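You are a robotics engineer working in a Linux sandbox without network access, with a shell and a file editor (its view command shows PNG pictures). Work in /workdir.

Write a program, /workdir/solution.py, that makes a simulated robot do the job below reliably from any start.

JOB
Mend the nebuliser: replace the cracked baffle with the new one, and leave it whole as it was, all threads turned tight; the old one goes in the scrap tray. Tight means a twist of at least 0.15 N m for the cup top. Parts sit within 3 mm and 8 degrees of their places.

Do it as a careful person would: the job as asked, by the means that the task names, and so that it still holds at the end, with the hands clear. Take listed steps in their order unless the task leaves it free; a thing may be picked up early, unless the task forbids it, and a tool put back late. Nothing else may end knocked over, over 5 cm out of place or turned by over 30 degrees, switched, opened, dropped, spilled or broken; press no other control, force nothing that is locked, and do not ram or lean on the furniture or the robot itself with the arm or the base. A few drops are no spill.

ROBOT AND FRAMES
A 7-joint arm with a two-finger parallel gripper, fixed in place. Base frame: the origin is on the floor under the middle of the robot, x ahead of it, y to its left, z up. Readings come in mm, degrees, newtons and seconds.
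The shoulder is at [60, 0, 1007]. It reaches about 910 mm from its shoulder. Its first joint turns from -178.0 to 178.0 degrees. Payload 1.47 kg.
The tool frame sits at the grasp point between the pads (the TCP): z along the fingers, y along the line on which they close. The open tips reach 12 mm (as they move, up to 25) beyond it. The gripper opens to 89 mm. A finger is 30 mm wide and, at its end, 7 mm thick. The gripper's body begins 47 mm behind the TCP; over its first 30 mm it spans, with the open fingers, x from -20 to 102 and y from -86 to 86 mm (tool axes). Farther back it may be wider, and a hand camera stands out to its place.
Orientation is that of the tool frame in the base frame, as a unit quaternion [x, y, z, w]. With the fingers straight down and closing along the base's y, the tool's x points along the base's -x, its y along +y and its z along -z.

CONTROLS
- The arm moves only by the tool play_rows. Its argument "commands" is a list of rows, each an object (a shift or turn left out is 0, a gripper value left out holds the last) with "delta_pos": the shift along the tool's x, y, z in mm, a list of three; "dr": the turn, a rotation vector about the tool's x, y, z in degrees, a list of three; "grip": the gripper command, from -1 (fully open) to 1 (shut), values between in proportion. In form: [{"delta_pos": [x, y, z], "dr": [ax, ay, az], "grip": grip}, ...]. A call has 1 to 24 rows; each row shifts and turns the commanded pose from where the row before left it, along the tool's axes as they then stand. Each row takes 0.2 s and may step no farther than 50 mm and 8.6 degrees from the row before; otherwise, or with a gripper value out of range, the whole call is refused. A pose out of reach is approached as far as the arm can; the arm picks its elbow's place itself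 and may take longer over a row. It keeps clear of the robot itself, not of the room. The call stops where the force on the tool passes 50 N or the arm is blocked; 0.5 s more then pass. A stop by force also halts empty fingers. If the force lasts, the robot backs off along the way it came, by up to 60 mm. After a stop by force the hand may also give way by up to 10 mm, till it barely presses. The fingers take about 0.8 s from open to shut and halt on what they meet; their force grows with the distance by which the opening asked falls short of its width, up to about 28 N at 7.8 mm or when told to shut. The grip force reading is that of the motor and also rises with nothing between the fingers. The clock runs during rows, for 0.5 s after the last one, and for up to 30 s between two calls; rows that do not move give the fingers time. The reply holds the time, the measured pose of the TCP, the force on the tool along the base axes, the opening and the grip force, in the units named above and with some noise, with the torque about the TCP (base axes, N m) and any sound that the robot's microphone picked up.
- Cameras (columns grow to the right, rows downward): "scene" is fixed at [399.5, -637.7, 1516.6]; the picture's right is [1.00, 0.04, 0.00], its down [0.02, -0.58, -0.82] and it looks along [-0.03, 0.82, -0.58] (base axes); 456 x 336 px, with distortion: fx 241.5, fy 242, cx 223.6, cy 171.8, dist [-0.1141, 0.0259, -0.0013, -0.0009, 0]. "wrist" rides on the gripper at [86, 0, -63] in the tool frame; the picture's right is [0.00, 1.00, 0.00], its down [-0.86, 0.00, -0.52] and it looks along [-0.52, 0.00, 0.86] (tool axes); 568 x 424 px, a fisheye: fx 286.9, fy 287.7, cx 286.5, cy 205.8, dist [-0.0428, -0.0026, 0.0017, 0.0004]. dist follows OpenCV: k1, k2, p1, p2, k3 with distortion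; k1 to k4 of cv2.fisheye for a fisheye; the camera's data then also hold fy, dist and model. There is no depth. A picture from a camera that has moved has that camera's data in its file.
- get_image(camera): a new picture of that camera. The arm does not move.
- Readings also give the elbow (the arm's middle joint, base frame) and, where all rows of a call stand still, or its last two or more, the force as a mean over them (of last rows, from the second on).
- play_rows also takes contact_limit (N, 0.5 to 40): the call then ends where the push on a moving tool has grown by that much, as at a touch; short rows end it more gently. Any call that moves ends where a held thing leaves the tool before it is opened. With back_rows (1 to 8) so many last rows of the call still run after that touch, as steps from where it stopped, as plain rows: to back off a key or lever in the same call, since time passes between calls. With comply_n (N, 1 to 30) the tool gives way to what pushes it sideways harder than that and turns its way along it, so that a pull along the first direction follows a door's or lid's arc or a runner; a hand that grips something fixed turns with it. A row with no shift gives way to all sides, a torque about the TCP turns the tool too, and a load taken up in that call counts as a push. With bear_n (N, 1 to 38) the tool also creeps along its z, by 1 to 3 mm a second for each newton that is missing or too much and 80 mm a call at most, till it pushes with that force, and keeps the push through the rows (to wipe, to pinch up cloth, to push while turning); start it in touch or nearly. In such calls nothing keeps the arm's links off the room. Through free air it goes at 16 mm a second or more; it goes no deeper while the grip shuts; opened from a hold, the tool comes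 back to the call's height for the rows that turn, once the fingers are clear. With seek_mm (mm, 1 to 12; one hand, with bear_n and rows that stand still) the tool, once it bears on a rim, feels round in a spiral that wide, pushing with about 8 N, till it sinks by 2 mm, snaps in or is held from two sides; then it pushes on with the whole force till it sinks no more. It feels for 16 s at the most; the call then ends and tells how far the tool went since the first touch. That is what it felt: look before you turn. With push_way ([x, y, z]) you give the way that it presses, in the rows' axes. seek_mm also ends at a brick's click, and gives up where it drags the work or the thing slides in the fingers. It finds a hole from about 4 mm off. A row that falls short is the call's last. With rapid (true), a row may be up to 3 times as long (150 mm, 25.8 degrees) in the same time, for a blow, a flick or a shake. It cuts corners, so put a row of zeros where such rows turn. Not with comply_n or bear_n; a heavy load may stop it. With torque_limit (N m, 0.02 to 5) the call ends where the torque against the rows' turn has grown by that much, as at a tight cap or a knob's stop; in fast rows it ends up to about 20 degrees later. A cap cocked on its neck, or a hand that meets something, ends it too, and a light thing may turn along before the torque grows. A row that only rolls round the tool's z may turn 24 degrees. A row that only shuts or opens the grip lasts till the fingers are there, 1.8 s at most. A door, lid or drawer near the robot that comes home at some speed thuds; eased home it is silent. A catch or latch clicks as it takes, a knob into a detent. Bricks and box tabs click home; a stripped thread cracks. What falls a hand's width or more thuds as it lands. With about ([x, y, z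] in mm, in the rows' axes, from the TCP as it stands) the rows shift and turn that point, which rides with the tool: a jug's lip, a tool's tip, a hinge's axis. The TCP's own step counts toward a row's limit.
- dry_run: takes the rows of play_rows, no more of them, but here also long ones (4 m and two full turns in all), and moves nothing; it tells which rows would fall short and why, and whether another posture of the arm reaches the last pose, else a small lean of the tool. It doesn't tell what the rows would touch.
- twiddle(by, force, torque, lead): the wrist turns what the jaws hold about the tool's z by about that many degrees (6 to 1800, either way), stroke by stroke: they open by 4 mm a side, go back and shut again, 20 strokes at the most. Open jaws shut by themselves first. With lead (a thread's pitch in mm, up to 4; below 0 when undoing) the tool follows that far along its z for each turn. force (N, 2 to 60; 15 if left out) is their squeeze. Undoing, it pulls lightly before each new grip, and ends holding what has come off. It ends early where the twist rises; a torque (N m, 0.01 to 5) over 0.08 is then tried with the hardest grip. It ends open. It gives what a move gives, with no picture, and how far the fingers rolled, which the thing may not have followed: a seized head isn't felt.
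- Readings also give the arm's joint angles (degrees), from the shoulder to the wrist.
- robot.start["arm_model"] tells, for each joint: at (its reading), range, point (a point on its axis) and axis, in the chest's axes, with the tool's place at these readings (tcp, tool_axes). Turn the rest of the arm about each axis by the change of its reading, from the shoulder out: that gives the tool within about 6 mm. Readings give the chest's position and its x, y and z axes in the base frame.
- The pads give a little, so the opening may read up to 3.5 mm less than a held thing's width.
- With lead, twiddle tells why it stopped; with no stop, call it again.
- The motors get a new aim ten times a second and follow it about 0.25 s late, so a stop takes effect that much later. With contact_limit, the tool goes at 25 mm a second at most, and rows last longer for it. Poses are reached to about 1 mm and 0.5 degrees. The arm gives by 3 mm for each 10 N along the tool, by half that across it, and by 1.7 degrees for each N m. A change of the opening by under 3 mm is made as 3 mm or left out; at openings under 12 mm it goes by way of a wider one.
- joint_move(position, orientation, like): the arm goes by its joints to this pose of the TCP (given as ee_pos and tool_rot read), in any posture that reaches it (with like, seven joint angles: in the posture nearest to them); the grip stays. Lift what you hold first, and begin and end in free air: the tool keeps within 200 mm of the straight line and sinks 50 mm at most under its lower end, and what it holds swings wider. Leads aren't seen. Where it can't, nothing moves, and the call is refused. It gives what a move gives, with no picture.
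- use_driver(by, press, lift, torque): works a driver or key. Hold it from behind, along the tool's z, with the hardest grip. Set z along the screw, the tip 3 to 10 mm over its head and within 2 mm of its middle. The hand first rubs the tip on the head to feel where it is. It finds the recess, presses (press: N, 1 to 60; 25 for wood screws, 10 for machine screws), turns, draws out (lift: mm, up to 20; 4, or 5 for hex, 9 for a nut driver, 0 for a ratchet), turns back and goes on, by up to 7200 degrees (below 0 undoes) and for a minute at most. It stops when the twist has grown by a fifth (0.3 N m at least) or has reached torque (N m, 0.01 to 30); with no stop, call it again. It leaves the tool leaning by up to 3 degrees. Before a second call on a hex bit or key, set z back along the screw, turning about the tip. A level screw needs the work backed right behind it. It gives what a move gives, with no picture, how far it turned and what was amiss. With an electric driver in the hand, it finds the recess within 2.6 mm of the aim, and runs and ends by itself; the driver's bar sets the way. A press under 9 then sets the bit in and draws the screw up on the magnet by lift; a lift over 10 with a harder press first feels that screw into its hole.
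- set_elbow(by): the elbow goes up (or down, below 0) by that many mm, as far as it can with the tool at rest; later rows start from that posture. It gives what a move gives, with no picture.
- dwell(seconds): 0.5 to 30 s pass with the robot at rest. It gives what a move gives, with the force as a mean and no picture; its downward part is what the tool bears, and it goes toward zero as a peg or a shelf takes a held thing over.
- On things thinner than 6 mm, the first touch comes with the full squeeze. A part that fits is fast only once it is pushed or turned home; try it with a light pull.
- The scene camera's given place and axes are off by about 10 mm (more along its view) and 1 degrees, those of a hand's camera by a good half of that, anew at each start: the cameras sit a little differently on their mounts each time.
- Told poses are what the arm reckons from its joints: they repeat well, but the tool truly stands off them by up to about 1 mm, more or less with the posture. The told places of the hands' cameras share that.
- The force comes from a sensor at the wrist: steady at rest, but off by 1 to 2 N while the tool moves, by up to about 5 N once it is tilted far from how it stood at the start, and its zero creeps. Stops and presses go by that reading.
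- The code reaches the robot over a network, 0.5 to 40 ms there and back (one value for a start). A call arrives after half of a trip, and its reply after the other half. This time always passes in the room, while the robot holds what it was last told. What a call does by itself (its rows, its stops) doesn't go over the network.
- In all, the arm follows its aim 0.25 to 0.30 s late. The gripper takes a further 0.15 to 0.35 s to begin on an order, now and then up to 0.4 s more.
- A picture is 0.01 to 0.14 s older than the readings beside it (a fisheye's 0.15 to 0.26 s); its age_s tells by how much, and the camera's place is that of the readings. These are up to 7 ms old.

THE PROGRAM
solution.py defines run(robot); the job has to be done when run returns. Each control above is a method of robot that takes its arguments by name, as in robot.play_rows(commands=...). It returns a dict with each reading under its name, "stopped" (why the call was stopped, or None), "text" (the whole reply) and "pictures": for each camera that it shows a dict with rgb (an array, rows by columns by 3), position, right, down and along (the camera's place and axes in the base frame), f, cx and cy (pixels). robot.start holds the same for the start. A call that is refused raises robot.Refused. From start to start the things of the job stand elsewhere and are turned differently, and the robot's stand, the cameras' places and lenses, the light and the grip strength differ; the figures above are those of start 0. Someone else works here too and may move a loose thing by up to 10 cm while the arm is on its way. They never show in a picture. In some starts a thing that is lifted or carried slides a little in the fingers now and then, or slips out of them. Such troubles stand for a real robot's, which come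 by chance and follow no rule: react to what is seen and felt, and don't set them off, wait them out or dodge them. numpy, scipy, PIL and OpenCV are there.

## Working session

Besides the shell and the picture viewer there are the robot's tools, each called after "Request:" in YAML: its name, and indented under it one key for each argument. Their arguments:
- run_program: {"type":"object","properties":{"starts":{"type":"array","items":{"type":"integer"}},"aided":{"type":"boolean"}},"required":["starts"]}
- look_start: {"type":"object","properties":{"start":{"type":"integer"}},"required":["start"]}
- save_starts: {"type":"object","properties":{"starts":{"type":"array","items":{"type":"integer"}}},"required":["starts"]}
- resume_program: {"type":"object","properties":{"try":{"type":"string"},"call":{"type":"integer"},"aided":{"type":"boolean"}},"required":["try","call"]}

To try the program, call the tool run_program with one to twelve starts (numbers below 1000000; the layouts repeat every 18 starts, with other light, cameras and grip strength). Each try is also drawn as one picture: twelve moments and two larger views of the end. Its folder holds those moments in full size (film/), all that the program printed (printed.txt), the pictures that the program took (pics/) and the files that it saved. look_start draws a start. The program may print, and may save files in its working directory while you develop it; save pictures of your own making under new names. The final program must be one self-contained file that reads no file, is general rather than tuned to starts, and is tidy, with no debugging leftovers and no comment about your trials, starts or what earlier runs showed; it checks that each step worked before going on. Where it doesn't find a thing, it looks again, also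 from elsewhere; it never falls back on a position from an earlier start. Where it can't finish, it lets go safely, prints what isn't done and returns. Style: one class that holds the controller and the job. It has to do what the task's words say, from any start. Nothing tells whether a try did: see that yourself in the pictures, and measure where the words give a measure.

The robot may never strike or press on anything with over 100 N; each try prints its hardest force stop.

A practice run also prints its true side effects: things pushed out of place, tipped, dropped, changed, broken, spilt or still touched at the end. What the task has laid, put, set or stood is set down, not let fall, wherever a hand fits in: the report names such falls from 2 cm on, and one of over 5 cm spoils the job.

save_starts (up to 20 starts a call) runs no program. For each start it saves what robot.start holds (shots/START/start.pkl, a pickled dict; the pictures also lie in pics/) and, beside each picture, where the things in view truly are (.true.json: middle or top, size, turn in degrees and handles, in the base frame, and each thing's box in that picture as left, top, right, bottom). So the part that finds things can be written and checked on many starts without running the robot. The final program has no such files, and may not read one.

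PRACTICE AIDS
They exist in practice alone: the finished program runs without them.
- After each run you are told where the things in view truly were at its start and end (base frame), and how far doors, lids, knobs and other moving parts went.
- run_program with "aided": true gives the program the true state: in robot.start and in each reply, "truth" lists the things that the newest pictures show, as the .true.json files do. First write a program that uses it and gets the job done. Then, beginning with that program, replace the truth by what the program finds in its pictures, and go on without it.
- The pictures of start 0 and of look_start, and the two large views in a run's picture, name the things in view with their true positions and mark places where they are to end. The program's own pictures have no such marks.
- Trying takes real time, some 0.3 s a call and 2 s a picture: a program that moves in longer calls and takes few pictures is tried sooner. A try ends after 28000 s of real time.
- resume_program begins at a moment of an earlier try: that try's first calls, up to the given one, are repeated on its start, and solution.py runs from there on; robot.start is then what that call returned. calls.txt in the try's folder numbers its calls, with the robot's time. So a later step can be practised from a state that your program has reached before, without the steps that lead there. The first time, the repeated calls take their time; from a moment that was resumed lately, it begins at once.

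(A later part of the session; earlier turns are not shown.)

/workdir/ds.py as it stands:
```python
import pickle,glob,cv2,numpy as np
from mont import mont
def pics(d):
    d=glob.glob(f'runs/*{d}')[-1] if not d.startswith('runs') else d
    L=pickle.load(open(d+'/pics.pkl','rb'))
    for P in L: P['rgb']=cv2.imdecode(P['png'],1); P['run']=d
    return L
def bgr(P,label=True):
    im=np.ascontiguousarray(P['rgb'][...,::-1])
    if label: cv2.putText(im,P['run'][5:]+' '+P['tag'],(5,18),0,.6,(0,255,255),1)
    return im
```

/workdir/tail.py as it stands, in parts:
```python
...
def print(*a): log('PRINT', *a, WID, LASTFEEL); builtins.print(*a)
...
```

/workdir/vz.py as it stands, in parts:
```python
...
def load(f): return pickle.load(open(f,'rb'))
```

View /workdir/runs/035_start132/film.png

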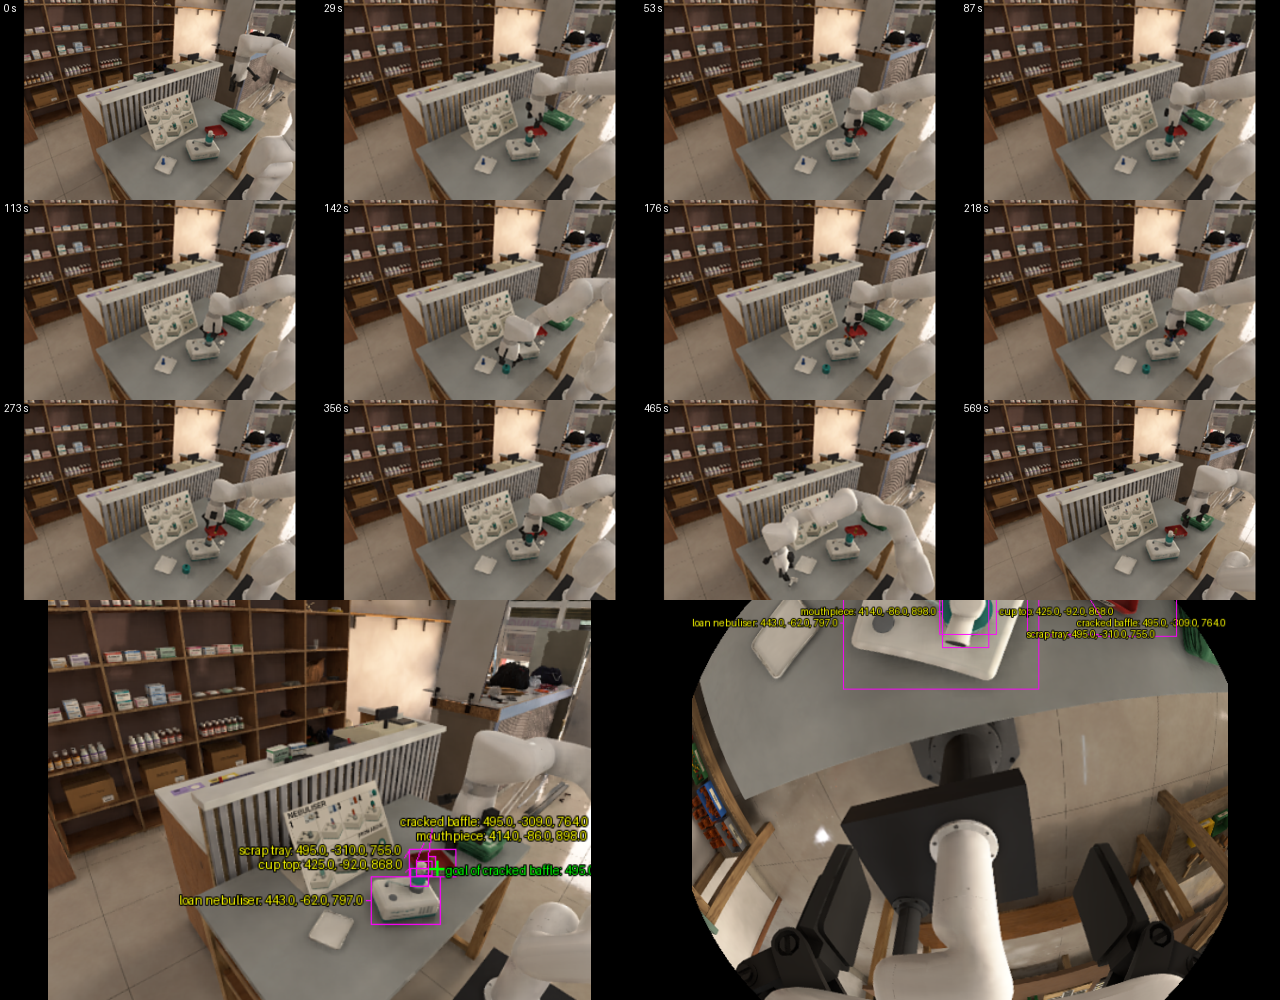

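Request:
run_program:
  starts: [20144,20145,20146,20147,20148,20149,20150,20151,20152,20153,20154,20155]

```text
start 20144: the program ran to its end; ended at 499 s after 297 calls; force stops 0; side effects: none; picture: runs/036_start20144/film.png
truly, at the start (base frame, mm): loan nebuliser middle [414.0, -106.0, 797.0], turned -93.0 degrees; new baffle middle [485.0, 113.0, 764.0], turned -84.0 degrees; cup top middle [413.0, -141.0, 868.0], turned -93.0 degrees; mouthpiece middle [400.0, -140.0, 898.0], turned -93.0 degrees; scrap tray inside top [552.0, -326.0, 744.0], turned -77.0 degrees; scrap tray middle [552.0, -326.0, 755.0], turned -77.0 degrees; white spares tray middle [485.0, 113.0, 744.0], turned -84.0 degrees
truly, at the end (base frame, mm): loan nebuliser middle [414.0, -106.0, 797.0], turned -93.0 degrees; cup top middle [412.0, -141.0, 868.0], turned 86.0 degrees; mouthpiece middle [400.0, -141.0, 898.0], turned -92.0 degrees; cracked baffle middle [551.0, -325.0, 764.0], turned -124.0 degrees; scrap tray inside top [552.0, -326.0, 744.0], turned -77.0 degrees; white spares tray middle [485.0, 113.0, 744.0], turned -84.0 degrees
The nebuliser is mended.

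start 20145: the program ran to its end; ended at 583 s after 338 calls; force stops 0; side effects: none; picture: runs/036_start20145/film.png
truly, at the start (base frame, mm): loan nebuliser middle [695.0, 22.0, 797.0], turned -103.0 degrees; new baffle middle [694.0, 281.0, 764.0], turned -98.0 degrees; cup top middle [688.0, -12.0, 868.0], turned -103.0 degrees; mouthpiece middle [676.0, -9.0, 898.0], turned -103.0 degrees; scrap tray inside top [717.0, -186.0, 744.0], turned -88.0 degrees
truly, at the end (base frame, mm): loan nebuliser middle [695.0, 22.0, 797.0], turned -103.0 degrees; cup top middle [687.0, -12.0, 868.0], turned 86.0 degrees; mouthpiece middle [675.0, -10.0, 898.0], turned -101.0 degrees; cracked baffle middle [715.0, -186.0, 764.0], turned -106.0 degrees; scrap tray inside top [717.0, -186.0, 744.0], turned -88.0 degrees; scrap tray middle [717.0, -186.0, 755.0], turned -88.0 degrees; white spares tray middle [694.0, 281.0, 744.0], turned -98.0 degrees
Trouble: the spray guard is not in the fingers.
The nebuliser is mended.

start 20146: the program ran to its end; ended at 452 s after 276 calls; force stops 0; side effects: none; picture: runs/036_start20146/film.png
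truly, at the start (base frame, mm): loan nebuliser middle [507.0, 30.0, 797.0], turned -78.0 degrees; new baffle middle [561.0, 261.0, 764.0], turned 92.0 degrees; cup top middle [514.0, -4.0, 868.0], turned -78.0 degrees; mouthpiece middle [502.0, -7.0, 898.0], turned -78.0 degrees; scrap tray inside top [569.0, -210.0, 744.0], turned -119.0 degrees; scrap tray middle [569.0, -210.0, 755.0], turned -119.0 degrees; white spares tray middle [543.0, 218.0, 744.0], turned -103.0 degrees
truly, at the end (base frame, mm): loan nebuliser middle [507.0, 30.0, 797.0], turned -79.0 degrees; cup top middle [514.0, -5.0, 868.0], turned 71.0 degrees; mouthpiece middle [502.0, -8.0, 898.0], turned -77.0 degrees; cracked baffle middle [569.0, -208.0, 764.0], turned -113.0 degrees; scrap tray inside top [569.0, -210.0, 744.0], turned -119.0 degrees; scrap tray middle [569.0, -210.0, 755.0], turned -119.0 degrees; white spares tray middle [543.0, 219.0, 744.0], turned -103.0 degrees
The nebuliser is mended.

start 20147: the program ran to its end; ended at 436 s after 265 calls; force stops 0; side effects: none; picture: runs/036_start20147/film.png
truly, at the start (base frame, mm): loan nebuliser middle [689.0, 77.0, 797.0], turned -75.0 degrees; new baffle middle [595.0, 318.0, 764.0], turned 20.0 degrees; cup top middle [698.0, 43.0, 868.0], turned -75.0 degrees; mouthpiece middle [687.0, 40.0, 898.0], turned -75.0 degrees; scrap tray inside top [668.0, -164.0, 744.0], turned -81.0 degrees; green t-shirt middle [547.0, -413.0, 792.0], its own corners (two of the hem, then the upper outer ends) [[657.0, -388.0, 795.0], [654.0, -464.0, 789.0], [575.0, -480.0, 791.0], [578.0, -351.0, 792.0]], the middle of its top edge [659.0, -411.0, 791.0], 28% lying open; folded green t-shirt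 middle [566.0, -410.0, 771.0], turned -89.0 degrees; folded green t-shirt middle [565.0, -418.0, 750.0], turned -91.0 degrees
truly, at the end (base frame, mm): loan nebuliser middle [689.0, 76.0, 797.0], turned -75.0 degrees; cup top middle [698.0, 42.0, 868.0], turned 69.0 degrees; mouthpiece middle [686.0, 39.0, 898.0], turned -73.0 degrees; cracked baffle middle [666.0, -164.0, 764.0], turned -106.0 degrees; scrap tray inside top [668.0, -164.0, 744.0], turned -81.0 degrees; scrap tray middle [668.0, -164.0, 755.0], turned -81.0 degrees; nebuliser leaflet middle [903.0, 55.0, 873.0], turned -90.0 degrees; white spares tray middle [626.0, 330.0, 744.0], turned -74.0 degrees
The nebuliser is mended.

start 20148: the program ran to its end; ended at 480 s after 296 calls; force stops 1, the hardest at 50 N; side effects: none; picture: runs/036_start20148/film.png
truly, at the start (base frame, mm): loan nebuliser middle [444.0, -62.0, 797.0], turned -122.0 degrees; new baffle middle [538.0, 184.0, 764.0], turned -32.0 degrees; cup top middle [425.0, -92.0, 868.0], turned -122.0 degrees; mouthpiece middle [415.0, -85.0, 898.0], turned -122.0 degrees; scrap tray inside top [495.0, -310.0, 744.0], turned -118.0 degrees; scrap tray middle [495.0, -310.0, 755.0], turned -118.0 degrees
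truly, at the end (base frame, mm): loan nebuliser middle [443.0, -63.0, 797.0], turned -122.0 degrees; cup top middle [425.0, -93.0, 868.0], turned 50.0 degrees; mouthpiece middle [415.0, -86.0, 899.0], turned -122.0 degrees; cracked baffle middle [493.0, -306.0, 764.0], turned -126.0 degrees; scrap tray inside top [495.0, -310.0, 744.0], turned -118.0 degrees; scrap tray middle [495.0, -310.0, 755.0], turned -118.0 degrees
The nebuliser is mended.

start 20149: the program ran to its end; ended at 448 s after 271 calls; force stops 0; side effects: none; picture: runs/036_start20149/film.png
truly, at the start (base frame, mm): loan nebuliser middle [564.0, -87.0, 797.0], turned -68.0 degrees; new baffle middle [550.0, 167.0, 764.0], turned -23.0 degrees; cup top middle [577.0, -119.0, 868.0], turned -68.0 degrees; mouthpiece middle [566.0, -124.0, 898.0], turned -68.0 degrees; scrap tray inside top [558.0, -331.0, 744.0], turned -103.0 degrees; white spares tray middle [582.0, 173.0, 744.0], turned -59.0 degrees
truly, at the end (base frame, mm): loan nebuliser middle [564.0, -87.0, 797.0], turned -68.0 degrees; cup top middle [577.0, -119.0, 868.0], turned 162.0 degrees; mouthpiece middle [566.0, -124.0, 898.0], turned -66.0 degrees; cracked baffle middle [557.0, -329.0, 764.0], turned -123.0 degrees; scrap tray inside top [558.0, -331.0, 744.0], turned -103.0 degrees; scrap tray middle [558.0, -331.0, 755.0], turned -103.0 degrees; white spares tray middle [582.0, 173.0, 744.0], turned -59.0 degrees; nebuliser leaflet middle [826.0, -169.0, 873.0], turned -85.0 degrees
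The nebuliser is mended.

start 20150: the program ran to its end; ended at 447 s after 263 calls; force stops 0; side effects: none; picture: runs/036_start20150/film.png
truly, at the start (base frame, mm): loan nebuliser middle [527.0, -55.0, 797.0], turned -100.0 degrees; new baffle middle [611.0, 155.0, 764.0], turned 134.0 degrees; cup top middle [521.0, -90.0, 868.0], turned -100.0 degrees; mouthpiece middle [509.0, -87.0, 898.0], turned -100.0 degrees; scrap tray inside top [607.0, -301.0, 744.0], turned -67.0 degrees
truly, at the end (base frame, mm): loan nebuliser middle [526.0, -55.0, 797.0], turned -100.0 degrees; cup top middle [520.0, -90.0, 868.0], turned 119.0 degrees; mouthpiece middle [508.0, -88.0, 898.0], turned -97.0 degrees; cracked baffle middle [607.0, -300.0, 764.0], turned -119.0 degrees; scrap tray inside top [607.0, -301.0, 744.0], turned -67.0 degrees; scrap tray middle [607.0, -301.0, 755.0], turned -67.0 degrees; white spares tray middle [637.0, 144.0, 744.0], turned -92.0 degrees
The nebuliser is mended.

start 20151: the program ran to its end; ended at 447 s after 271 calls; force stops 0; side effects: none; picture: runs/036_start20151/film.png
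truly, at the start (base frame, mm): loan nebuliser middle [459.0, 67.0, 797.0], turned -107.0 degrees; new baffle middle [510.0, 365.0, 764.0], turned -25.0 degrees; cup top middle [448.0, 34.0, 868.0], turned -107.0 degrees; mouthpiece middle [437.0, 37.0, 898.0], turned -107.0 degrees; scrap tray inside top [536.0, -173.0, 744.0], turned -79.0 degrees; white spares tray middle [538.0, 333.0, 744.0], turned -96.0 degrees
truly, at the end (base frame, mm): loan nebuliser middle [459.0, 67.0, 797.0], turned -107.0 degrees; cup top middle [449.0, 34.0, 868.0], turned 101.0 degrees; mouthpiece middle [437.0, 37.0, 898.0], turned -107.0 degrees; cracked baffle middle [533.0, -169.0, 764.0], turned -110.0 degrees; scrap tray inside top [536.0, -173.0, 744.0], turned -79.0 degrees; scrap tray middle [536.0, -173.0, 755.0], turned -79.0 degrees
The nebuliser is mended.

start 20152: the program ran to its end; ended at 420 s after 261 calls; force stops 0; side effects: none; picture: runs/036_start20152/film.png
truly, at the start (base frame, mm): loan nebuliser middle [600.0, -74.0, 797.0], turned -103.0 degrees; new baffle middle [544.0, 207.0, 764.0], turned -170.0 degrees; cup top middle [592.0, -108.0, 868.0], turned -103.0 degrees; mouthpiece middle [581.0, -106.0, 898.0], turned -103.0 degrees; scrap tray inside top [599.0, -286.0, 744.0], turned -98.0 degrees
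truly, at the end (base frame, mm): loan nebuliser middle [599.0, -74.0, 797.0], turned -104.0 degrees; cup top middle [591.0, -108.0, 868.0], turned 84.0 degrees; mouthpiece middle [579.0, -106.0, 898.0], turned -101.0 degrees; cracked baffle middle [597.0, -284.0, 764.0], turned -119.0 degrees; scrap tray inside top [599.0, -286.0, 744.0], turned -98.0 degrees; scrap tray middle [599.0, -286.0, 755.0], turned -98.0 degrees; nebuliser leaflet middle [841.0, -63.0, 873.0], turned -87.0 degrees; white spares tray middle [566.0, 194.0, 744.0], turned -106.0 degrees
The nebuliser is mended.

start 20153: the program ran to its end; ended at 461 s after 282 calls; force stops 0; side effects: none; picture: runs/036_start20153/film.png
truly, at the start (base frame, mm): loan nebuliser middle [558.0, 8.0, 797.0], turned -107.0 degrees; new baffle middle [504.0, 255.0, 764.0], turned 93.0 degrees; cup top middle [548.0, -25.0, 868.0], turned -107.0 degrees; mouthpiece middle [536.0, -22.0, 898.0], turned -107.0 degrees; scrap tray inside top [569.0, -212.0, 744.0], turned -81.0 degrees; white spares tray middle [532.0, 220.0, 744.0], turned -93.0 degrees
truly, at the end (base frame, mm): loan nebuliser middle [558.0, 8.0, 797.0], turned -107.0 degrees; cup top middle [548.0, -25.0, 868.0], turned 101.0 degrees; mouthpiece middle [536.0, -22.0, 898.0], turned -107.0 degrees; cracked baffle middle [566.0, -209.0, 764.0], turned -114.0 degrees; scrap tray inside top [569.0, -212.0, 744.0], turned -81.0 degrees; scrap tray middle [569.0, -212.0, 755.0], turned -81.0 degrees; white spares tray middle [532.0, 220.0, 744.0], turned -93.0 degrees; nebuliser leaflet middle [774.0, 10.0, 873.0], turned -93.0 degrees
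The nebuliser is mended.

start 20154: the program ran to its end; ended at 452 s after 278 calls; force stops 0; side effects: none; picture: runs/036_start20154/film.png
truly, at the start (base frame, mm): loan nebuliser middle [481.0, 35.0, 797.0], turned -88.0 degrees; new baffle middle [512.0, 300.0, 764.0], turned -175.0 degrees; cup top middle [482.0, 0.0, 868.0], turned -88.0 degrees; mouthpiece middle [469.0, 0.0, 898.0], turned -88.0 degrees; scrap tray inside top [515.0, -214.0, 744.0], turned -119.0 degrees; white spares tray middle [492.0, 287.0, 744.0], turned -98.0 degrees; nebuliser leaflet middle [747.0, 90.0, 873.0], turned -90.0 degrees
truly, at the end (base frame, mm): loan nebuliser middle [481.0, 34.0, 797.0], turned -89.0 degrees; cup top middle [481.0, -1.0, 868.0], turned 84.0 degrees; mouthpiece middle [469.0, -1.0, 898.0], turned -87.0 degrees; cracked baffle middle [515.0, -213.0, 764.0], turned -121.0 degrees; scrap tray inside top [515.0, -214.0, 744.0], turned -119.0 degrees; scrap tray middle [515.0, -214.0, 755.0], turned -119.0 degrees; white spares tray middle [492.0, 287.0, 744.0], turned -98.0 degrees
The nebuliser is mended.

start 20155: the program ran to its end; ended at 440 s after 270 calls; force stops 0; side effects: none; picture: runs/036_start20155/film.png
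truly, at the start (base frame, mm): loan nebuliser middle [492.0, 59.0, 797.0], turned -73.0 degrees; new baffle middle [563.0, 311.0, 764.0], turned -20.0 degrees; cup top middle [503.0, 25.0, 868.0], turned -73.0 degrees; mouthpiece middle [491.0, 22.0, 898.0], turned -73.0 degrees; scrap tray inside top [562.0, -172.0, 744.0], turned -65.0 degrees; white spares tray middle [553.0, 316.0, 744.0], turned -92.0 degrees
truly, at the end (base frame, mm): loan nebuliser middle [492.0, 58.0, 797.0], turned -73.0 degrees; cup top middle [502.0, 25.0, 868.0], turned 117.0 degrees; mouthpiece middle [490.0, 21.0, 898.0], turned -72.0 degrees; cracked baffle middle [562.0, -172.0, 764.0], turned -110.0 degrees; scrap tray inside top [562.0, -172.0, 744.0], turned -65.0 degrees; scrap tray middle [562.0, -172.0, 755.0], turned -65.0 degrees; nebuliser leaflet middle [762.0, 58.0, 873.0], turned -90.0 degrees
The nebuliser is mended.
```

```bash
cd /workdir && ls runs/036_start20145/pics | head -6; ls runs/036_start20145/pics | wc -l; for d in runs/036_start20152 runs/035_start132 runs/036_start20145; do grep get_image $d/calls.txt | awk '{printf "%s ", $1}'; echo; done; cat m3.py
```

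```text
000_scene.json
000_scene.png
000_wrist.json
000_wrist.png
004_wrist.json
004_wrist.png
144
3 5 7 8 10 12 14 16 22 24 28 30 40 45 48 50 71 76 79 81 85 89 94 97 99 104 105 110 111 113 115 122 133 135 138 140 147 157 159 162 164 172 222 224 227 229 236 248 256 258 260 
3 5 7 8 10 12 14 16 22 24 28 30 41 46 49 51 75 80 84 86 90 94 99 102 104 113 114 119 120 122 124 129 139 141 144 146 153 160 162 166 168 174 227 229 232 234 236 238 240 249 255 257 259 261 271 276 280 282 290 306 316 318 320 
3 5 7 8 10 12 14 16 22 24 28 30 44 49 52 54 78 83 86 88 95 101 103 105 107 110 112 119 124 127 129 137 138 143 144 146 148 156 164 166 169 171 176 184 186 189 191 196 241 243 246 248 250 252 254 256 266 272 274 276 278 285 290 295 297 305 322 333 335 337 
from ds import *
import sys
ims=[]
for a in sys.argv[4:]:
    s,n=a.split(':'); L=pics(f'{sys.argv[1]}_start{s}')
    for k in n.split(','): ims.append(bgr([P for P in L if int(P['tag'])<=int(k)][-1]))
mont(ims,'pics/m.png',cols=int(sys.argv[2]),scale=float(sys.argv[3]))
```

```bash
cd /workdir && cat > inside.py <<'EOF'
"""Montage: for each try, the cup with the new baffle, then with the guard, shortly before the cup top goes on."""
import sys, glob, json, cv2, numpy as np
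import vis
tiles=[]
for d in sorted(sum([glob.glob(f'runs/{r}_start*') for r in sys.argv[1:]],[])):
    fs=sorted(glob.glob(d+'/pics/*_wrist.png'))[1:]
    J=[json.load(open(f[:-3]+'json')) for f in fs]
    pos=np.array([j['position'] for j in J])
    ref=pos[-2]   # second view of the last look at the cup
    idx=[i for i in range(len(fs)) if np.linalg.norm(pos[i]-ref)<9 and np.linalg.norm(pos[i-1]-pos[-3])<9]
    row=[]
    for i in ([idx[0],idx[-3]] if len(idx)>=4 else idx[:2]):
        im=cv2.imread(fs[i]); j=J[i]
        row.append(cv2.resize(im[int(j['cy'])-45:int(j['cy'])+25,int(j['cx'])-35:int(j['cx'])+35],(105,105)))
    t=np.hstack(row); t=cv2.copyMakeBorder(t,14,0,0,4,cv2.BORDER_CONSTANT)
    cv2.putText(t,d.split('start')[1]+' n=%d'%len(idx),(2,11),0,0.4,(255,255,255))
    tiles.append(t)
while len(tiles)%6: tiles.append(0*tiles[0])
cv2.imwrite('pics/inside.png',np.vstack([np.hstack(tiles[i:i+6]) for i in range(0,len(tiles),6)]))
EOF
python3 inside.py 033 035 036
```

```text
(no output)
```

View /workdir/pics/inside.png

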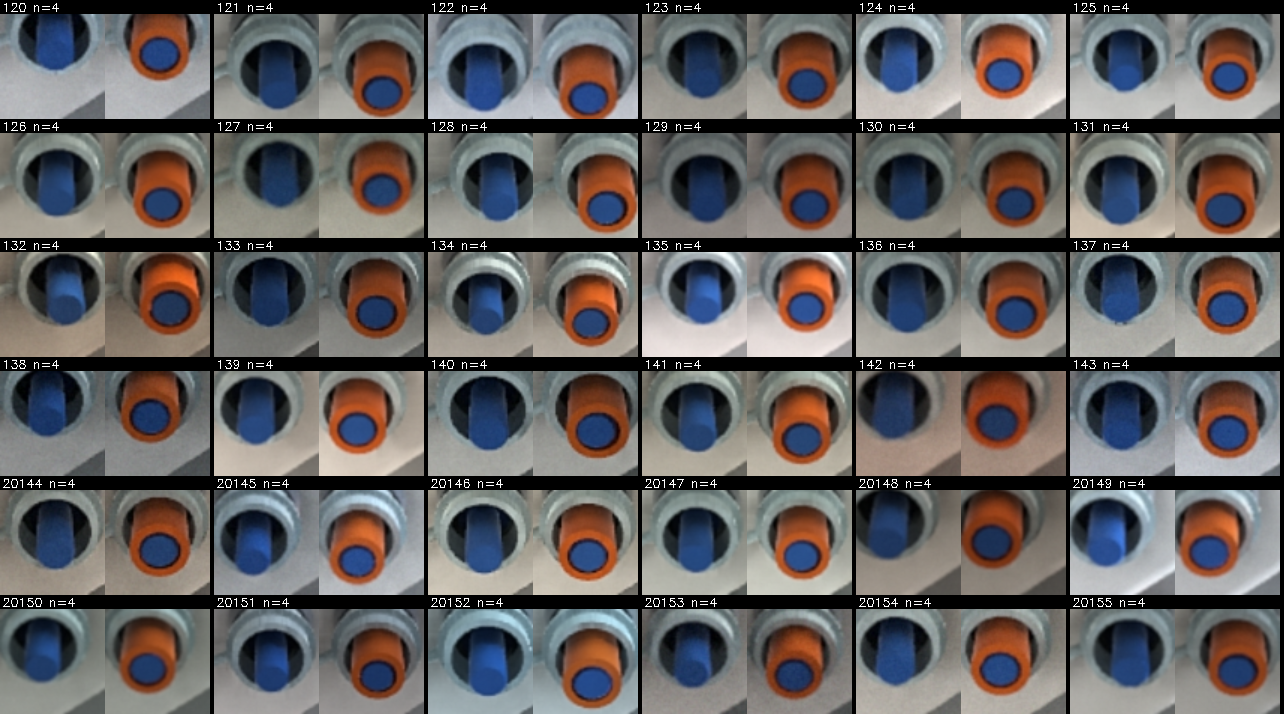

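```bash
cd /workdir && cat > m4.py <<'EOF'
import sys, glob, cv2, numpy as np
tiles=[]
for a in sys.argv[1:]:
    s,ns=a.split(':'); d=sorted(glob.glob(f'runs/*_start{s}'))[-1] if '_' not in s else 'runs/'+s
    fs=sorted(glob.glob(d+'/pics/*_wrist.png'))
    for n in ns.split(','):
        f=min(fs,key=lambda f:abs(int(f.split('/')[-1][:3])-int(n)-1))
        im=cv2.resize(cv2.imread(f),(320,240),interpolation=cv2.INTER_AREA)
        cv2.putText(im,f'{s}:{n}',(3,14),0,0.5,(0,255,255)); tiles.append(im)
while len(tiles)%4: tiles.append(0*tiles[0])
cv2.imwrite('pics/m.png',np.vstack([np.hstack(tiles[i:i+4]) for i in range(0,len(tiles),4)]))
EOF
python3 m4.py 20145:88,95,101,105,119,124,250,256 132:46,232,234,238,240,249,255,271
```

```text
(no output)
```

View /workdir/pics/m.png

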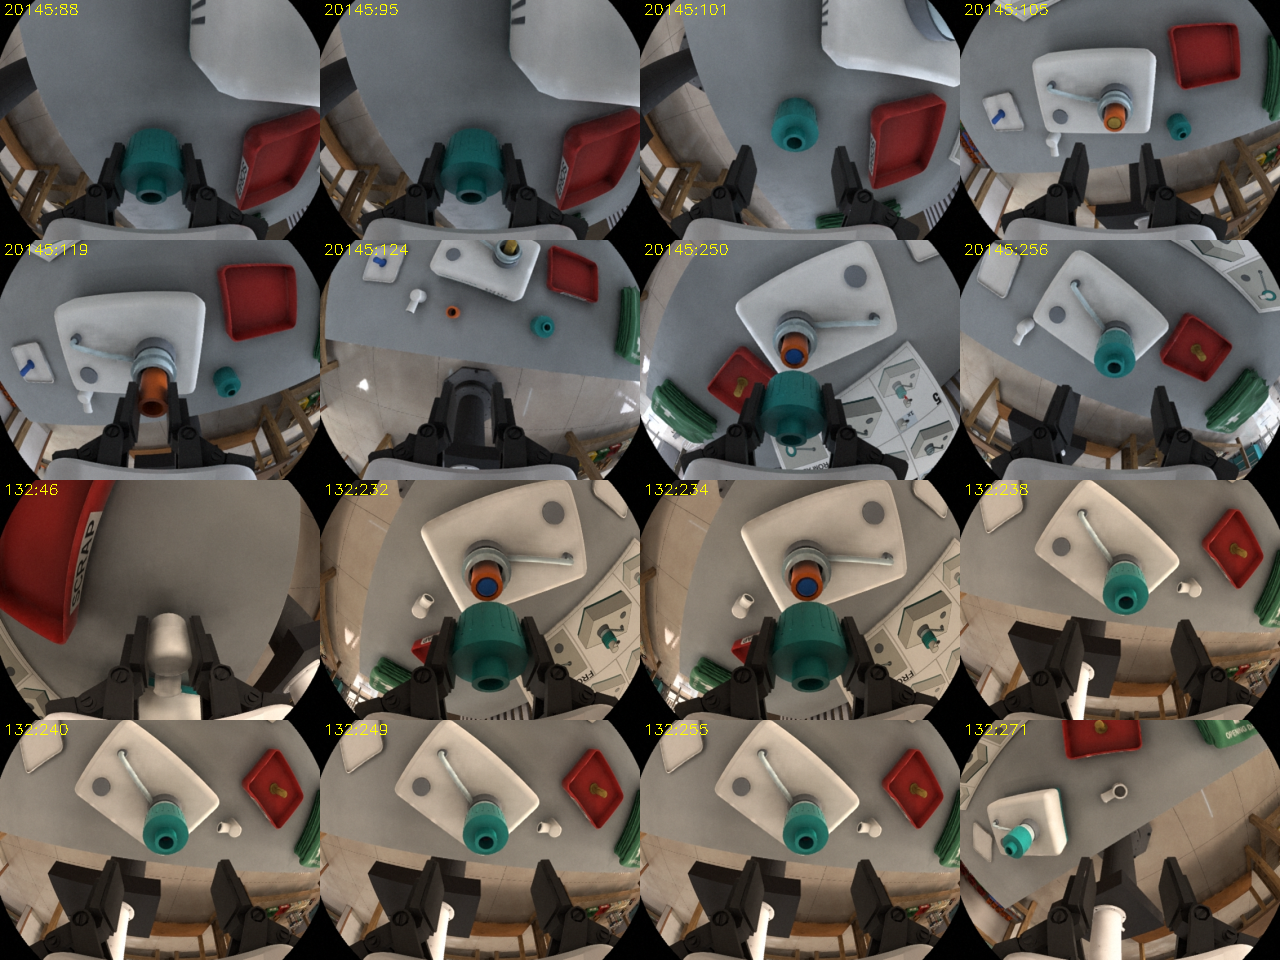

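Request:
run_program:
  starts: [311018,452039,573052,694061,715086,836107,957116,178131,299146,420161,541176,662191]

```text
start 311018: the program ran to its end; ended at 478 s after 285 calls; force stops 0; side effects: none; picture: runs/037_start311018/film.png
truly, at the start (base frame, mm): loan nebuliser middle [535.0, -23.0, 797.0], turned -99.0 degrees; new baffle middle [504.0, 166.0, 764.0], turned -91.0 degrees; cup top middle [529.0, -58.0, 868.0], turned -99.0 degrees; mouthpiece middle [517.0, -56.0, 898.0], turned -99.0 degrees; scrap tray inside top [539.0, -252.0, 744.0], turned -113.0 degrees; white spares tray middle [504.0, 166.0, 744.0], turned -91.0 degrees
truly, at the end (base frame, mm): loan nebuliser middle [536.0, -28.0, 797.0], turned -105.0 degrees; cup top middle [527.0, -62.0, 868.0], turned 112.0 degrees; mouthpiece middle [516.0, -59.0, 898.0], turned -104.0 degrees; cracked baffle middle [537.0, -252.0, 764.0], turned -117.0 degrees; scrap tray inside top [539.0, -252.0, 744.0], turned -113.0 degrees; white spares tray middle [504.0, 166.0, 744.0], turned -91.0 degrees; scrap tray middle [539.0, -252.0, 755.0], turned -113.0 degrees; nebuliser leaflet middle [778.0, -38.0, 873.0], turned -95.0 degrees
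The nebuliser is mended.

start 452039: the program ran to its end; ended at 422 s after 272 calls; force stops 0; side effects: none; picture: runs/037_start452039/film.png
truly, at the start (base frame, mm): loan nebuliser middle [689.0, 77.0, 797.0], turned -75.0 degrees; new baffle middle [595.0, 318.0, 764.0], turned 20.0 degrees; cup top middle [698.0, 43.0, 868.0], turned -75.0 degrees; mouthpiece middle [687.0, 40.0, 898.0], turned -75.0 degrees; scrap tray inside top [668.0, -164.0, 744.0], turned -81.0 degrees; green t-shirt middle [547.0, -413.0, 792.0], its own corners (two of the hem, then the upper outer ends) [[657.0, -388.0, 795.0], [654.0, -464.0, 789.0], [575.0, -480.0, 791.0], [578.0, -351.0, 792.0]], the middle of its top edge [659.0, -411.0, 791.0], 28% lying open; folded green t-shirt middle [566.0, -410.0, 771.0], turned -89.0 degrees
truly, at the end (base frame, mm): loan nebuliser middle [689.0, 77.0, 797.0], turned -75.0 degrees; cup top middle [698.0, 43.0, 868.0], turned 54.0 degrees; mouthpiece middle [687.0, 39.0, 898.0], turned -73.0 degrees; cracked baffle middle [667.0, -164.0, 764.0], turned -106.0 degrees; scrap tray inside top [668.0, -164.0, 744.0], turned -81.0 degrees; scrap tray middle [668.0, -164.0, 755.0], turned -81.0 degrees; nebuliser leaflet middle [903.0, 55.0, 873.0], turned -90.0 degrees; white spares tray middle [626.0, 330.0, 744.0], turned -74.0 degrees
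The nebuliser is mended.

start 573052: the program ran to its end; ended at 461 s after 271 calls; force stops 0; side effects: none; picture: runs/037_start573052/film.png
truly, at the start (base frame, mm): loan nebuliser middle [507.0, 30.0, 797.0], turned -78.0 degrees; new baffle middle [561.0, 261.0, 764.0], turned 92.0 degrees; cup top middle [514.0, -4.0, 868.0], turned -78.0 degrees; mouthpiece middle [502.0, -7.0, 898.0], turned -78.0 degrees; scrap tray inside top [569.0, -209.0, 744.0], turned -118.0 degrees; green t-shirt middle [497.0, -463.0, 792.0], its own corners (two of the hem, then the upper outer ends) [[608.0, -438.0, 795.0], [604.0, -514.0, 789.0], [525.0, -530.0, 791.0], [528.0, -401.0, 792.0]], the middle of its top edge [609.0, -461.0, 791.0], 28% lying open; folded green t-shirt middle [516.0, -460.0, 771.0], turned -89.0 degrees; scrap tray middle [569.0, -209.0, 755.0], turned -118.0 degrees; folded green t-shirt middle [515.0, -468.0, 750.0], turned -91.0 degrees
truly, at the end (base frame, mm): loan nebuliser middle [504.0, 27.0, 797.0], turned -81.0 degrees; cup top middle [510.0, -7.0, 868.0], turned 63.0 degrees; mouthpiece middle [498.0, -10.0, 898.0], turned -79.0 degrees; cracked baffle middle [566.0, -208.0, 764.0], turned -113.0 degrees; scrap tray inside top [569.0, -209.0, 744.0], turned -118.0 degrees; scrap tray middle [569.0, -209.0, 755.0], turned -118.0 degrees; white spares tray middle [543.0, 219.0, 744.0], turned -103.0 degrees
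The nebuliser is mended.

start 694061: the program ran to its end; ended at 454 s after 278 calls; force stops 0; side effects: none; picture: runs/037_start694061/film.png
truly, at the start (base frame, mm): loan nebuliser middle [660.0, 51.0, 797.0], turned -83.0 degrees; new baffle middle [595.0, 258.0, 764.0], turned -173.0 degrees; cup top middle [664.0, 17.0, 868.0], turned -83.0 degrees; mouthpiece middle [652.0, 15.0, 898.0], turned -83.0 degrees; scrap tray inside top [609.0, -222.0, 744.0], turned -80.0 degrees; white spares tray middle [613.0, 246.0, 744.0], turned -57.0 degrees
truly, at the end (base frame, mm): loan nebuliser middle [660.0, 50.0, 797.0], turned -83.0 degrees; cup top middle [665.0, 16.0, 868.0], turned 126.0 degrees; mouthpiece middle [653.0, 14.0, 898.0], turned -79.0 degrees; cracked baffle middle [607.0, -223.0, 764.0], turned -112.0 degrees; scrap tray inside top [609.0, -222.0, 744.0], turned -80.0 degrees; nebuliser leaflet middle [868.0, 32.0, 873.0], turned -91.0 degrees; scrap tray middle [609.0, -222.0, 755.0], turned -80.0 degrees; white spares tray middle [613.0, 246.0, 744.0], turned -57.0 degrees
The nebuliser is mended.

start 715086: the program ran to its end; ended at 463 s after 271 calls; force stops 0; side effects: none; picture: runs/037_start715086/film.png
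truly, at the start (base frame, mm): loan nebuliser middle [608.0, -31.0, 797.0], turned -73.0 degrees; new baffle middle [686.0, 165.0, 764.0], turned -97.0 degrees; cup top middle [619.0, -65.0, 868.0], turned -73.0 degrees; mouthpiece middle [607.0, -68.0, 898.0], turned -73.0 degrees; scrap tray inside top [738.0, -240.0, 744.0], turned -107.0 degrees
truly, at the end (base frame, mm): loan nebuliser middle [608.0, -32.0, 797.0], turned -73.0 degrees; cup top middle [618.0, -65.0, 868.0], turned 179.0 degrees; mouthpiece middle [607.0, -69.0, 898.0], turned -71.0 degrees; cracked baffle middle [730.0, -238.0, 764.0], turned -113.0 degrees; scrap tray inside top [738.0, -240.0, 744.0], turned -107.0 degrees; white spares tray middle [686.0, 165.0, 744.0], turned -97.0 degrees; scrap tray middle [738.0, -240.0, 755.0], turned -107.0 degrees
The nebuliser is mended.

start 836107: the program ran to its end; ended at 439 s after 265 calls; force stops 0; side effects: none; picture: runs/037_start836107/film.png
truly, at the start (base frame, mm): loan nebuliser middle [564.0, -87.0, 797.0], turned -68.0 degrees; new baffle middle [550.0, 167.0, 764.0], turned -23.0 degrees; cup top middle [577.0, -119.0, 868.0], turned -68.0 degrees; mouthpiece middle [566.0, -124.0, 898.0], turned -68.0 degrees; scrap tray inside top [558.0, -331.0, 744.0], turned -103.0 degrees; white spares tray middle [582.0, 173.0, 744.0], turned -59.0 degrees
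truly, at the end (base frame, mm): loan nebuliser middle [564.0, -87.0, 797.0], turned -68.0 degrees; cup top middle [577.0, -119.0, 868.0], turned -139.0 degrees; mouthpiece middle [566.0, -124.0, 898.0], turned -66.0 degrees; cracked baffle middle [557.0, -329.0, 764.0], turned -124.0 degrees; scrap tray inside top [558.0, -331.0, 744.0], turned -103.0 degrees; scrap tray middle [558.0, -331.0, 755.0], turned -103.0 degrees; white spares tray middle [582.0, 173.0, 744.0], turned -59.0 degrees; nebuliser leaflet middle [826.0, -169.0, 873.0], turned -85.0 degrees
The nebuliser is mended.

start 957116: the program ran to its end; ended at 473 s after 288 calls; force stops 0; side effects: none; picture: runs/037_start957116/film.png
truly, at the start (base frame, mm): loan nebuliser middle [414.0, -106.0, 797.0], turned -93.0 degrees; new baffle middle [485.0, 113.0, 764.0], turned -84.0 degrees; cup top middle [413.0, -141.0, 868.0], turned -93.0 degrees; mouthpiece middle [400.0, -140.0, 898.0], turned -93.0 degrees; scrap tray inside top [552.0, -327.0, 744.0], turned -77.0 degrees; white spares tray middle [485.0, 113.0, 744.0], turned -84.0 degrees
truly, at the end (base frame, mm): loan nebuliser middle [413.0, -108.0, 797.0], turned -95.0 degrees; cup top middle [410.0, -142.0, 868.0], turned 155.0 degrees; mouthpiece middle [398.0, -142.0, 898.0], turned -92.0 degrees; cracked baffle middle [551.0, -327.0, 764.0], turned -123.0 degrees; scrap tray inside top [552.0, -327.0, 744.0], turned -77.0 degrees; white spares tray middle [485.0, 113.0, 744.0], turned -84.0 degrees
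The nebuliser is mended.

start 178131: the program ran to its end; ended at 436 s after 274 calls; force stops 0; side effects: none; picture: runs/037_start178131/film.png
truly, at the start (base frame, mm): loan nebuliser middle [695.0, 22.0, 797.0], turned -103.0 degrees; new baffle middle [694.0, 281.0, 764.0], turned -98.0 degrees; cup top middle [688.0, -12.0, 868.0], turned -103.0 degrees; mouthpiece middle [676.0, -9.0, 898.0], turned -103.0 degrees; scrap tray inside top [717.0, -186.0, 744.0], turned -88.0 degrees
truly, at the end (base frame, mm): loan nebuliser middle [695.0, 22.0, 797.0], turned -103.0 degrees; cup top middle [687.0, -12.0, 868.0], turned 86.0 degrees; mouthpiece middle [675.0, -10.0, 898.0], turned -100.0 degrees; cracked baffle middle [716.0, -185.0, 764.0], turned -106.0 degrees; scrap tray inside top [717.0, -186.0, 744.0], turned -88.0 degrees; scrap tray middle [717.0, -186.0, 755.0], turned -88.0 degrees; white spares tray middle [694.0, 281.0, 744.0], turned -98.0 degrees
The nebuliser is mended.

start 299146: the program ran to its end; ended at 461 s after 275 calls; force stops 0; side effects: none; picture: runs/037_start299146/film.png
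truly, at the start (base frame, mm): loan nebuliser middle [507.0, 30.0, 797.0], turned -78.0 degrees; new baffle middle [561.0, 261.0, 764.0], turned 92.0 degrees; cup top middle [514.0, -4.0, 868.0], turned -78.0 degrees; mouthpiece middle [502.0, -7.0, 898.0], turned -78.0 degrees; scrap tray inside top [569.0, -210.0, 744.0], turned -119.0 degrees
truly, at the end (base frame, mm): loan nebuliser middle [507.0, 29.0, 797.0], turned -79.0 degrees; cup top middle [513.0, -5.0, 868.0], turned -169.0 degrees; mouthpiece middle [501.0, -8.0, 898.0], turned -77.0 degrees; cracked baffle middle [568.0, -208.0, 764.0], turned -112.0 degrees; scrap tray inside top [569.0, -210.0, 744.0], turned -119.0 degrees; scrap tray middle [569.0, -210.0, 755.0], turned -119.0 degrees; white spares tray middle [543.0, 218.0, 744.0], turned -103.0 degrees
The nebuliser is mended.

start 420161: the program ran to its end; ended at 448 s after 279 calls; force stops 0; side effects: none; picture: runs/037_start420161/film.png
truly, at the start (base frame, mm): loan nebuliser middle [689.0, 77.0, 797.0], turned -75.0 degrees; new baffle middle [595.0, 318.0, 764.0], turned 20.0 degrees; cup top middle [698.0, 43.0, 868.0], turned -75.0 degrees; mouthpiece middle [687.0, 40.0, 898.0], turned -75.0 degrees; scrap tray inside top [668.0, -164.0, 744.0], turned -81.0 degrees; white spares tray middle [626.0, 330.0, 744.0], turned -74.0 degrees
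truly, at the end (base frame, mm): loan nebuliser middle [690.0, 75.0, 797.0], turned -75.0 degrees; cup top middle [699.0, 41.0, 868.0], turned 64.0 degrees; mouthpiece middle [687.0, 38.0, 898.0], turned -72.0 degrees; cracked baffle middle [666.0, -164.0, 764.0], turned -105.0 degrees; scrap tray inside top [668.0, -164.0, 744.0], turned -81.0 degrees; scrap tray middle [668.0, -164.0, 755.0], turned -81.0 degrees; nebuliser leaflet middle [903.0, 55.0, 873.0], turned -90.0 degrees; white spares tray middle [626.0, 330.0, 744.0], turned -74.0 degrees
The nebuliser is mended.

start 541176: the program ran to its end; ended at 445 s after 263 calls; force stops 0; side effects: none; picture: runs/037_start541176/film.png
truly, at the start (base frame, mm): loan nebuliser middle [444.0, -62.0, 797.0], turned -122.0 degrees; new baffle middle [538.0, 184.0, 764.0], turned -32.0 degrees; cup top middle [425.0, -92.0, 868.0], turned -122.0 degrees; mouthpiece middle [415.0, -85.0, 898.0], turned -122.0 degrees; scrap tray inside top [495.0, -310.0, 744.0], turned -118.0 degrees
truly, at the end (base frame, mm): loan nebuliser middle [443.0, -62.0, 797.0], turned -122.0 degrees; cup top middle [425.0, -92.0, 868.0], turned 127.0 degrees; mouthpiece middle [414.0, -86.0, 898.0], turned -119.0 degrees; cracked baffle middle [497.0, -310.0, 764.0], turned -126.0 degrees; scrap tray inside top [495.0, -310.0, 744.0], turned -118.0 degrees; scrap tray middle [495.0, -310.0, 755.0], turned -118.0 degrees
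The nebuliser is mended.

start 662191: the program ran to its end; ended at 434 s after 268 calls; force stops 0; side effects: none; picture: runs/037_start662191/film.png
truly, at the start (base frame, mm): loan nebuliser middle [564.0, -87.0, 797.0], turned -68.0 degrees; new baffle middle [550.0, 167.0, 764.0], turned -23.0 degrees; cup top middle [577.0, -119.0, 868.0], turned -68.0 degrees; mouthpiece middle [566.0, -124.0, 898.0], turned -68.0 degrees; scrap tray inside top [558.0, -331.0, 744.0], turned -103.0 degrees
truly, at the end (base frame, mm): loan nebuliser middle [564.0, -87.0, 797.0], turned -68.0 degrees; cup top middle [577.0, -119.0, 868.0], turned 62.0 degrees; mouthpiece middle [566.0, -124.0, 898.0], turned -66.0 degrees; cracked baffle middle [557.0, -330.0, 764.0], turned -124.0 degrees; scrap tray inside top [558.0, -331.0, 744.0], turned -103.0 degrees; scrap tray middle [558.0, -331.0, 755.0], turned -103.0 degrees; white spares tray middle [582.0, 173.0, 744.0], turned -59.0 degrees; nebuliser leaflet middle [826.0, -169.0, 873.0], turned -85.0 degrees
The nebuliser is mended.
```

```bash
cd /workdir && cat > m5.py <<'EOF'
import sys, glob, cv2, numpy as np
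d='runs/'+sys.argv[1]
fs=sorted(glob.glob(d+'/pics/*_wrist.png'))[1:]
calls=[l.split() for l in open(d+'/calls.txt') if 'get_image' in l]
tiles=[]
for f,c in zip(fs,calls):
    if int(sys.argv[2])<=int(c[0])<=int(sys.argv[3]):
        im=cv2.resize(cv2.imread(f),(284,212),interpolation=cv2.INTER_AREA)
        cv2.putText(im,f'{c[0]} {c[1]}s',(3,14),0,0.5,(0,255,255)); tiles.append(im)
while len(tiles)%5: tiles.append(0*tiles[0])
cv2.imwrite('pics/m.png',np.vstack([np.hstack(tiles[i:i+5]) for i in range(0,len(tiles),5)]))
print(len(fs),len(calls))
EOF
python3 m5.py 035_start132 41 124
```

```text
63 63
```

View /workdir/pics/m.png

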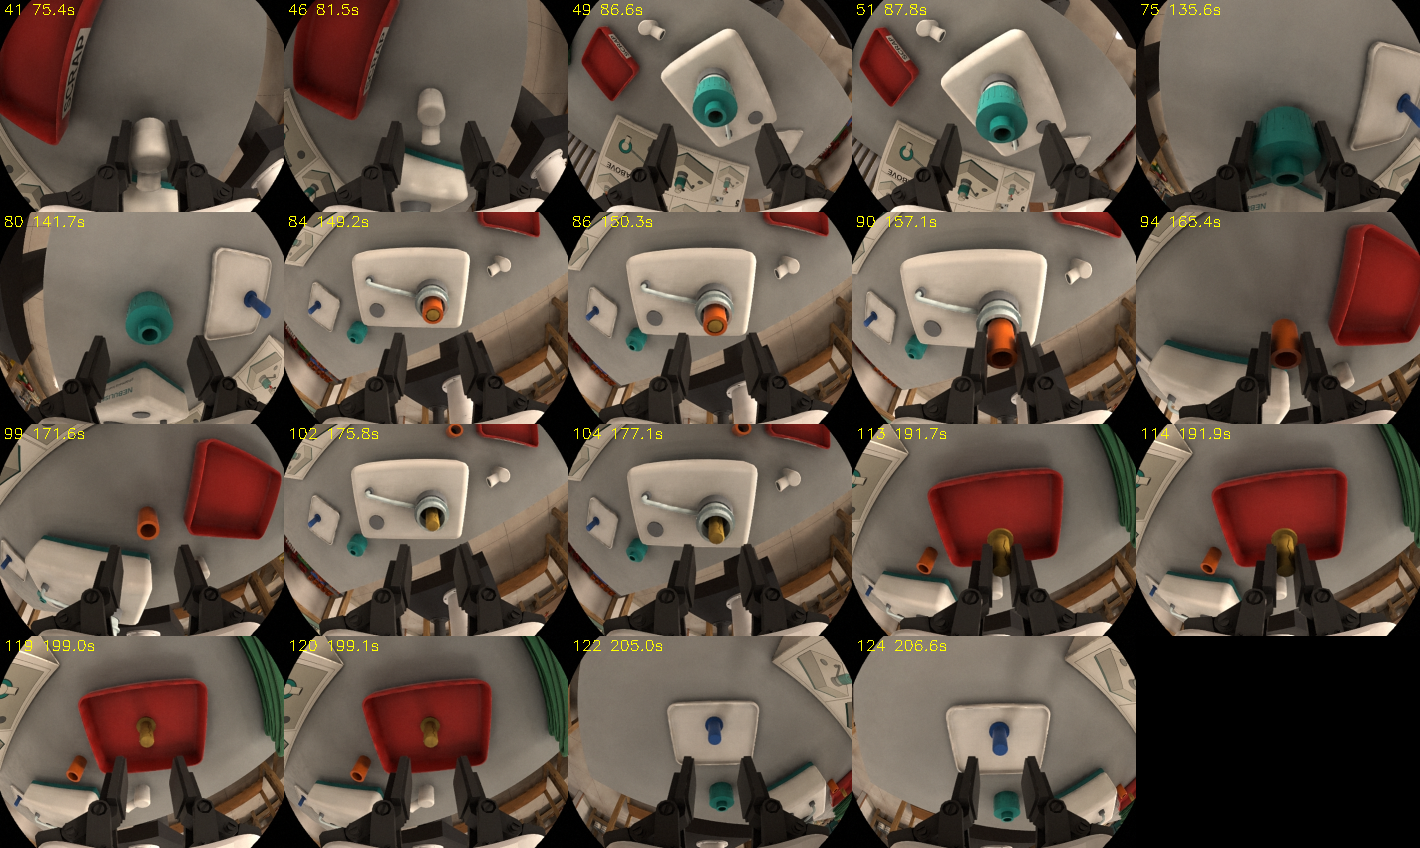

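```bash
cd /workdir && python3 m5.py 035_start132 160 282
```

```text
63 63
```

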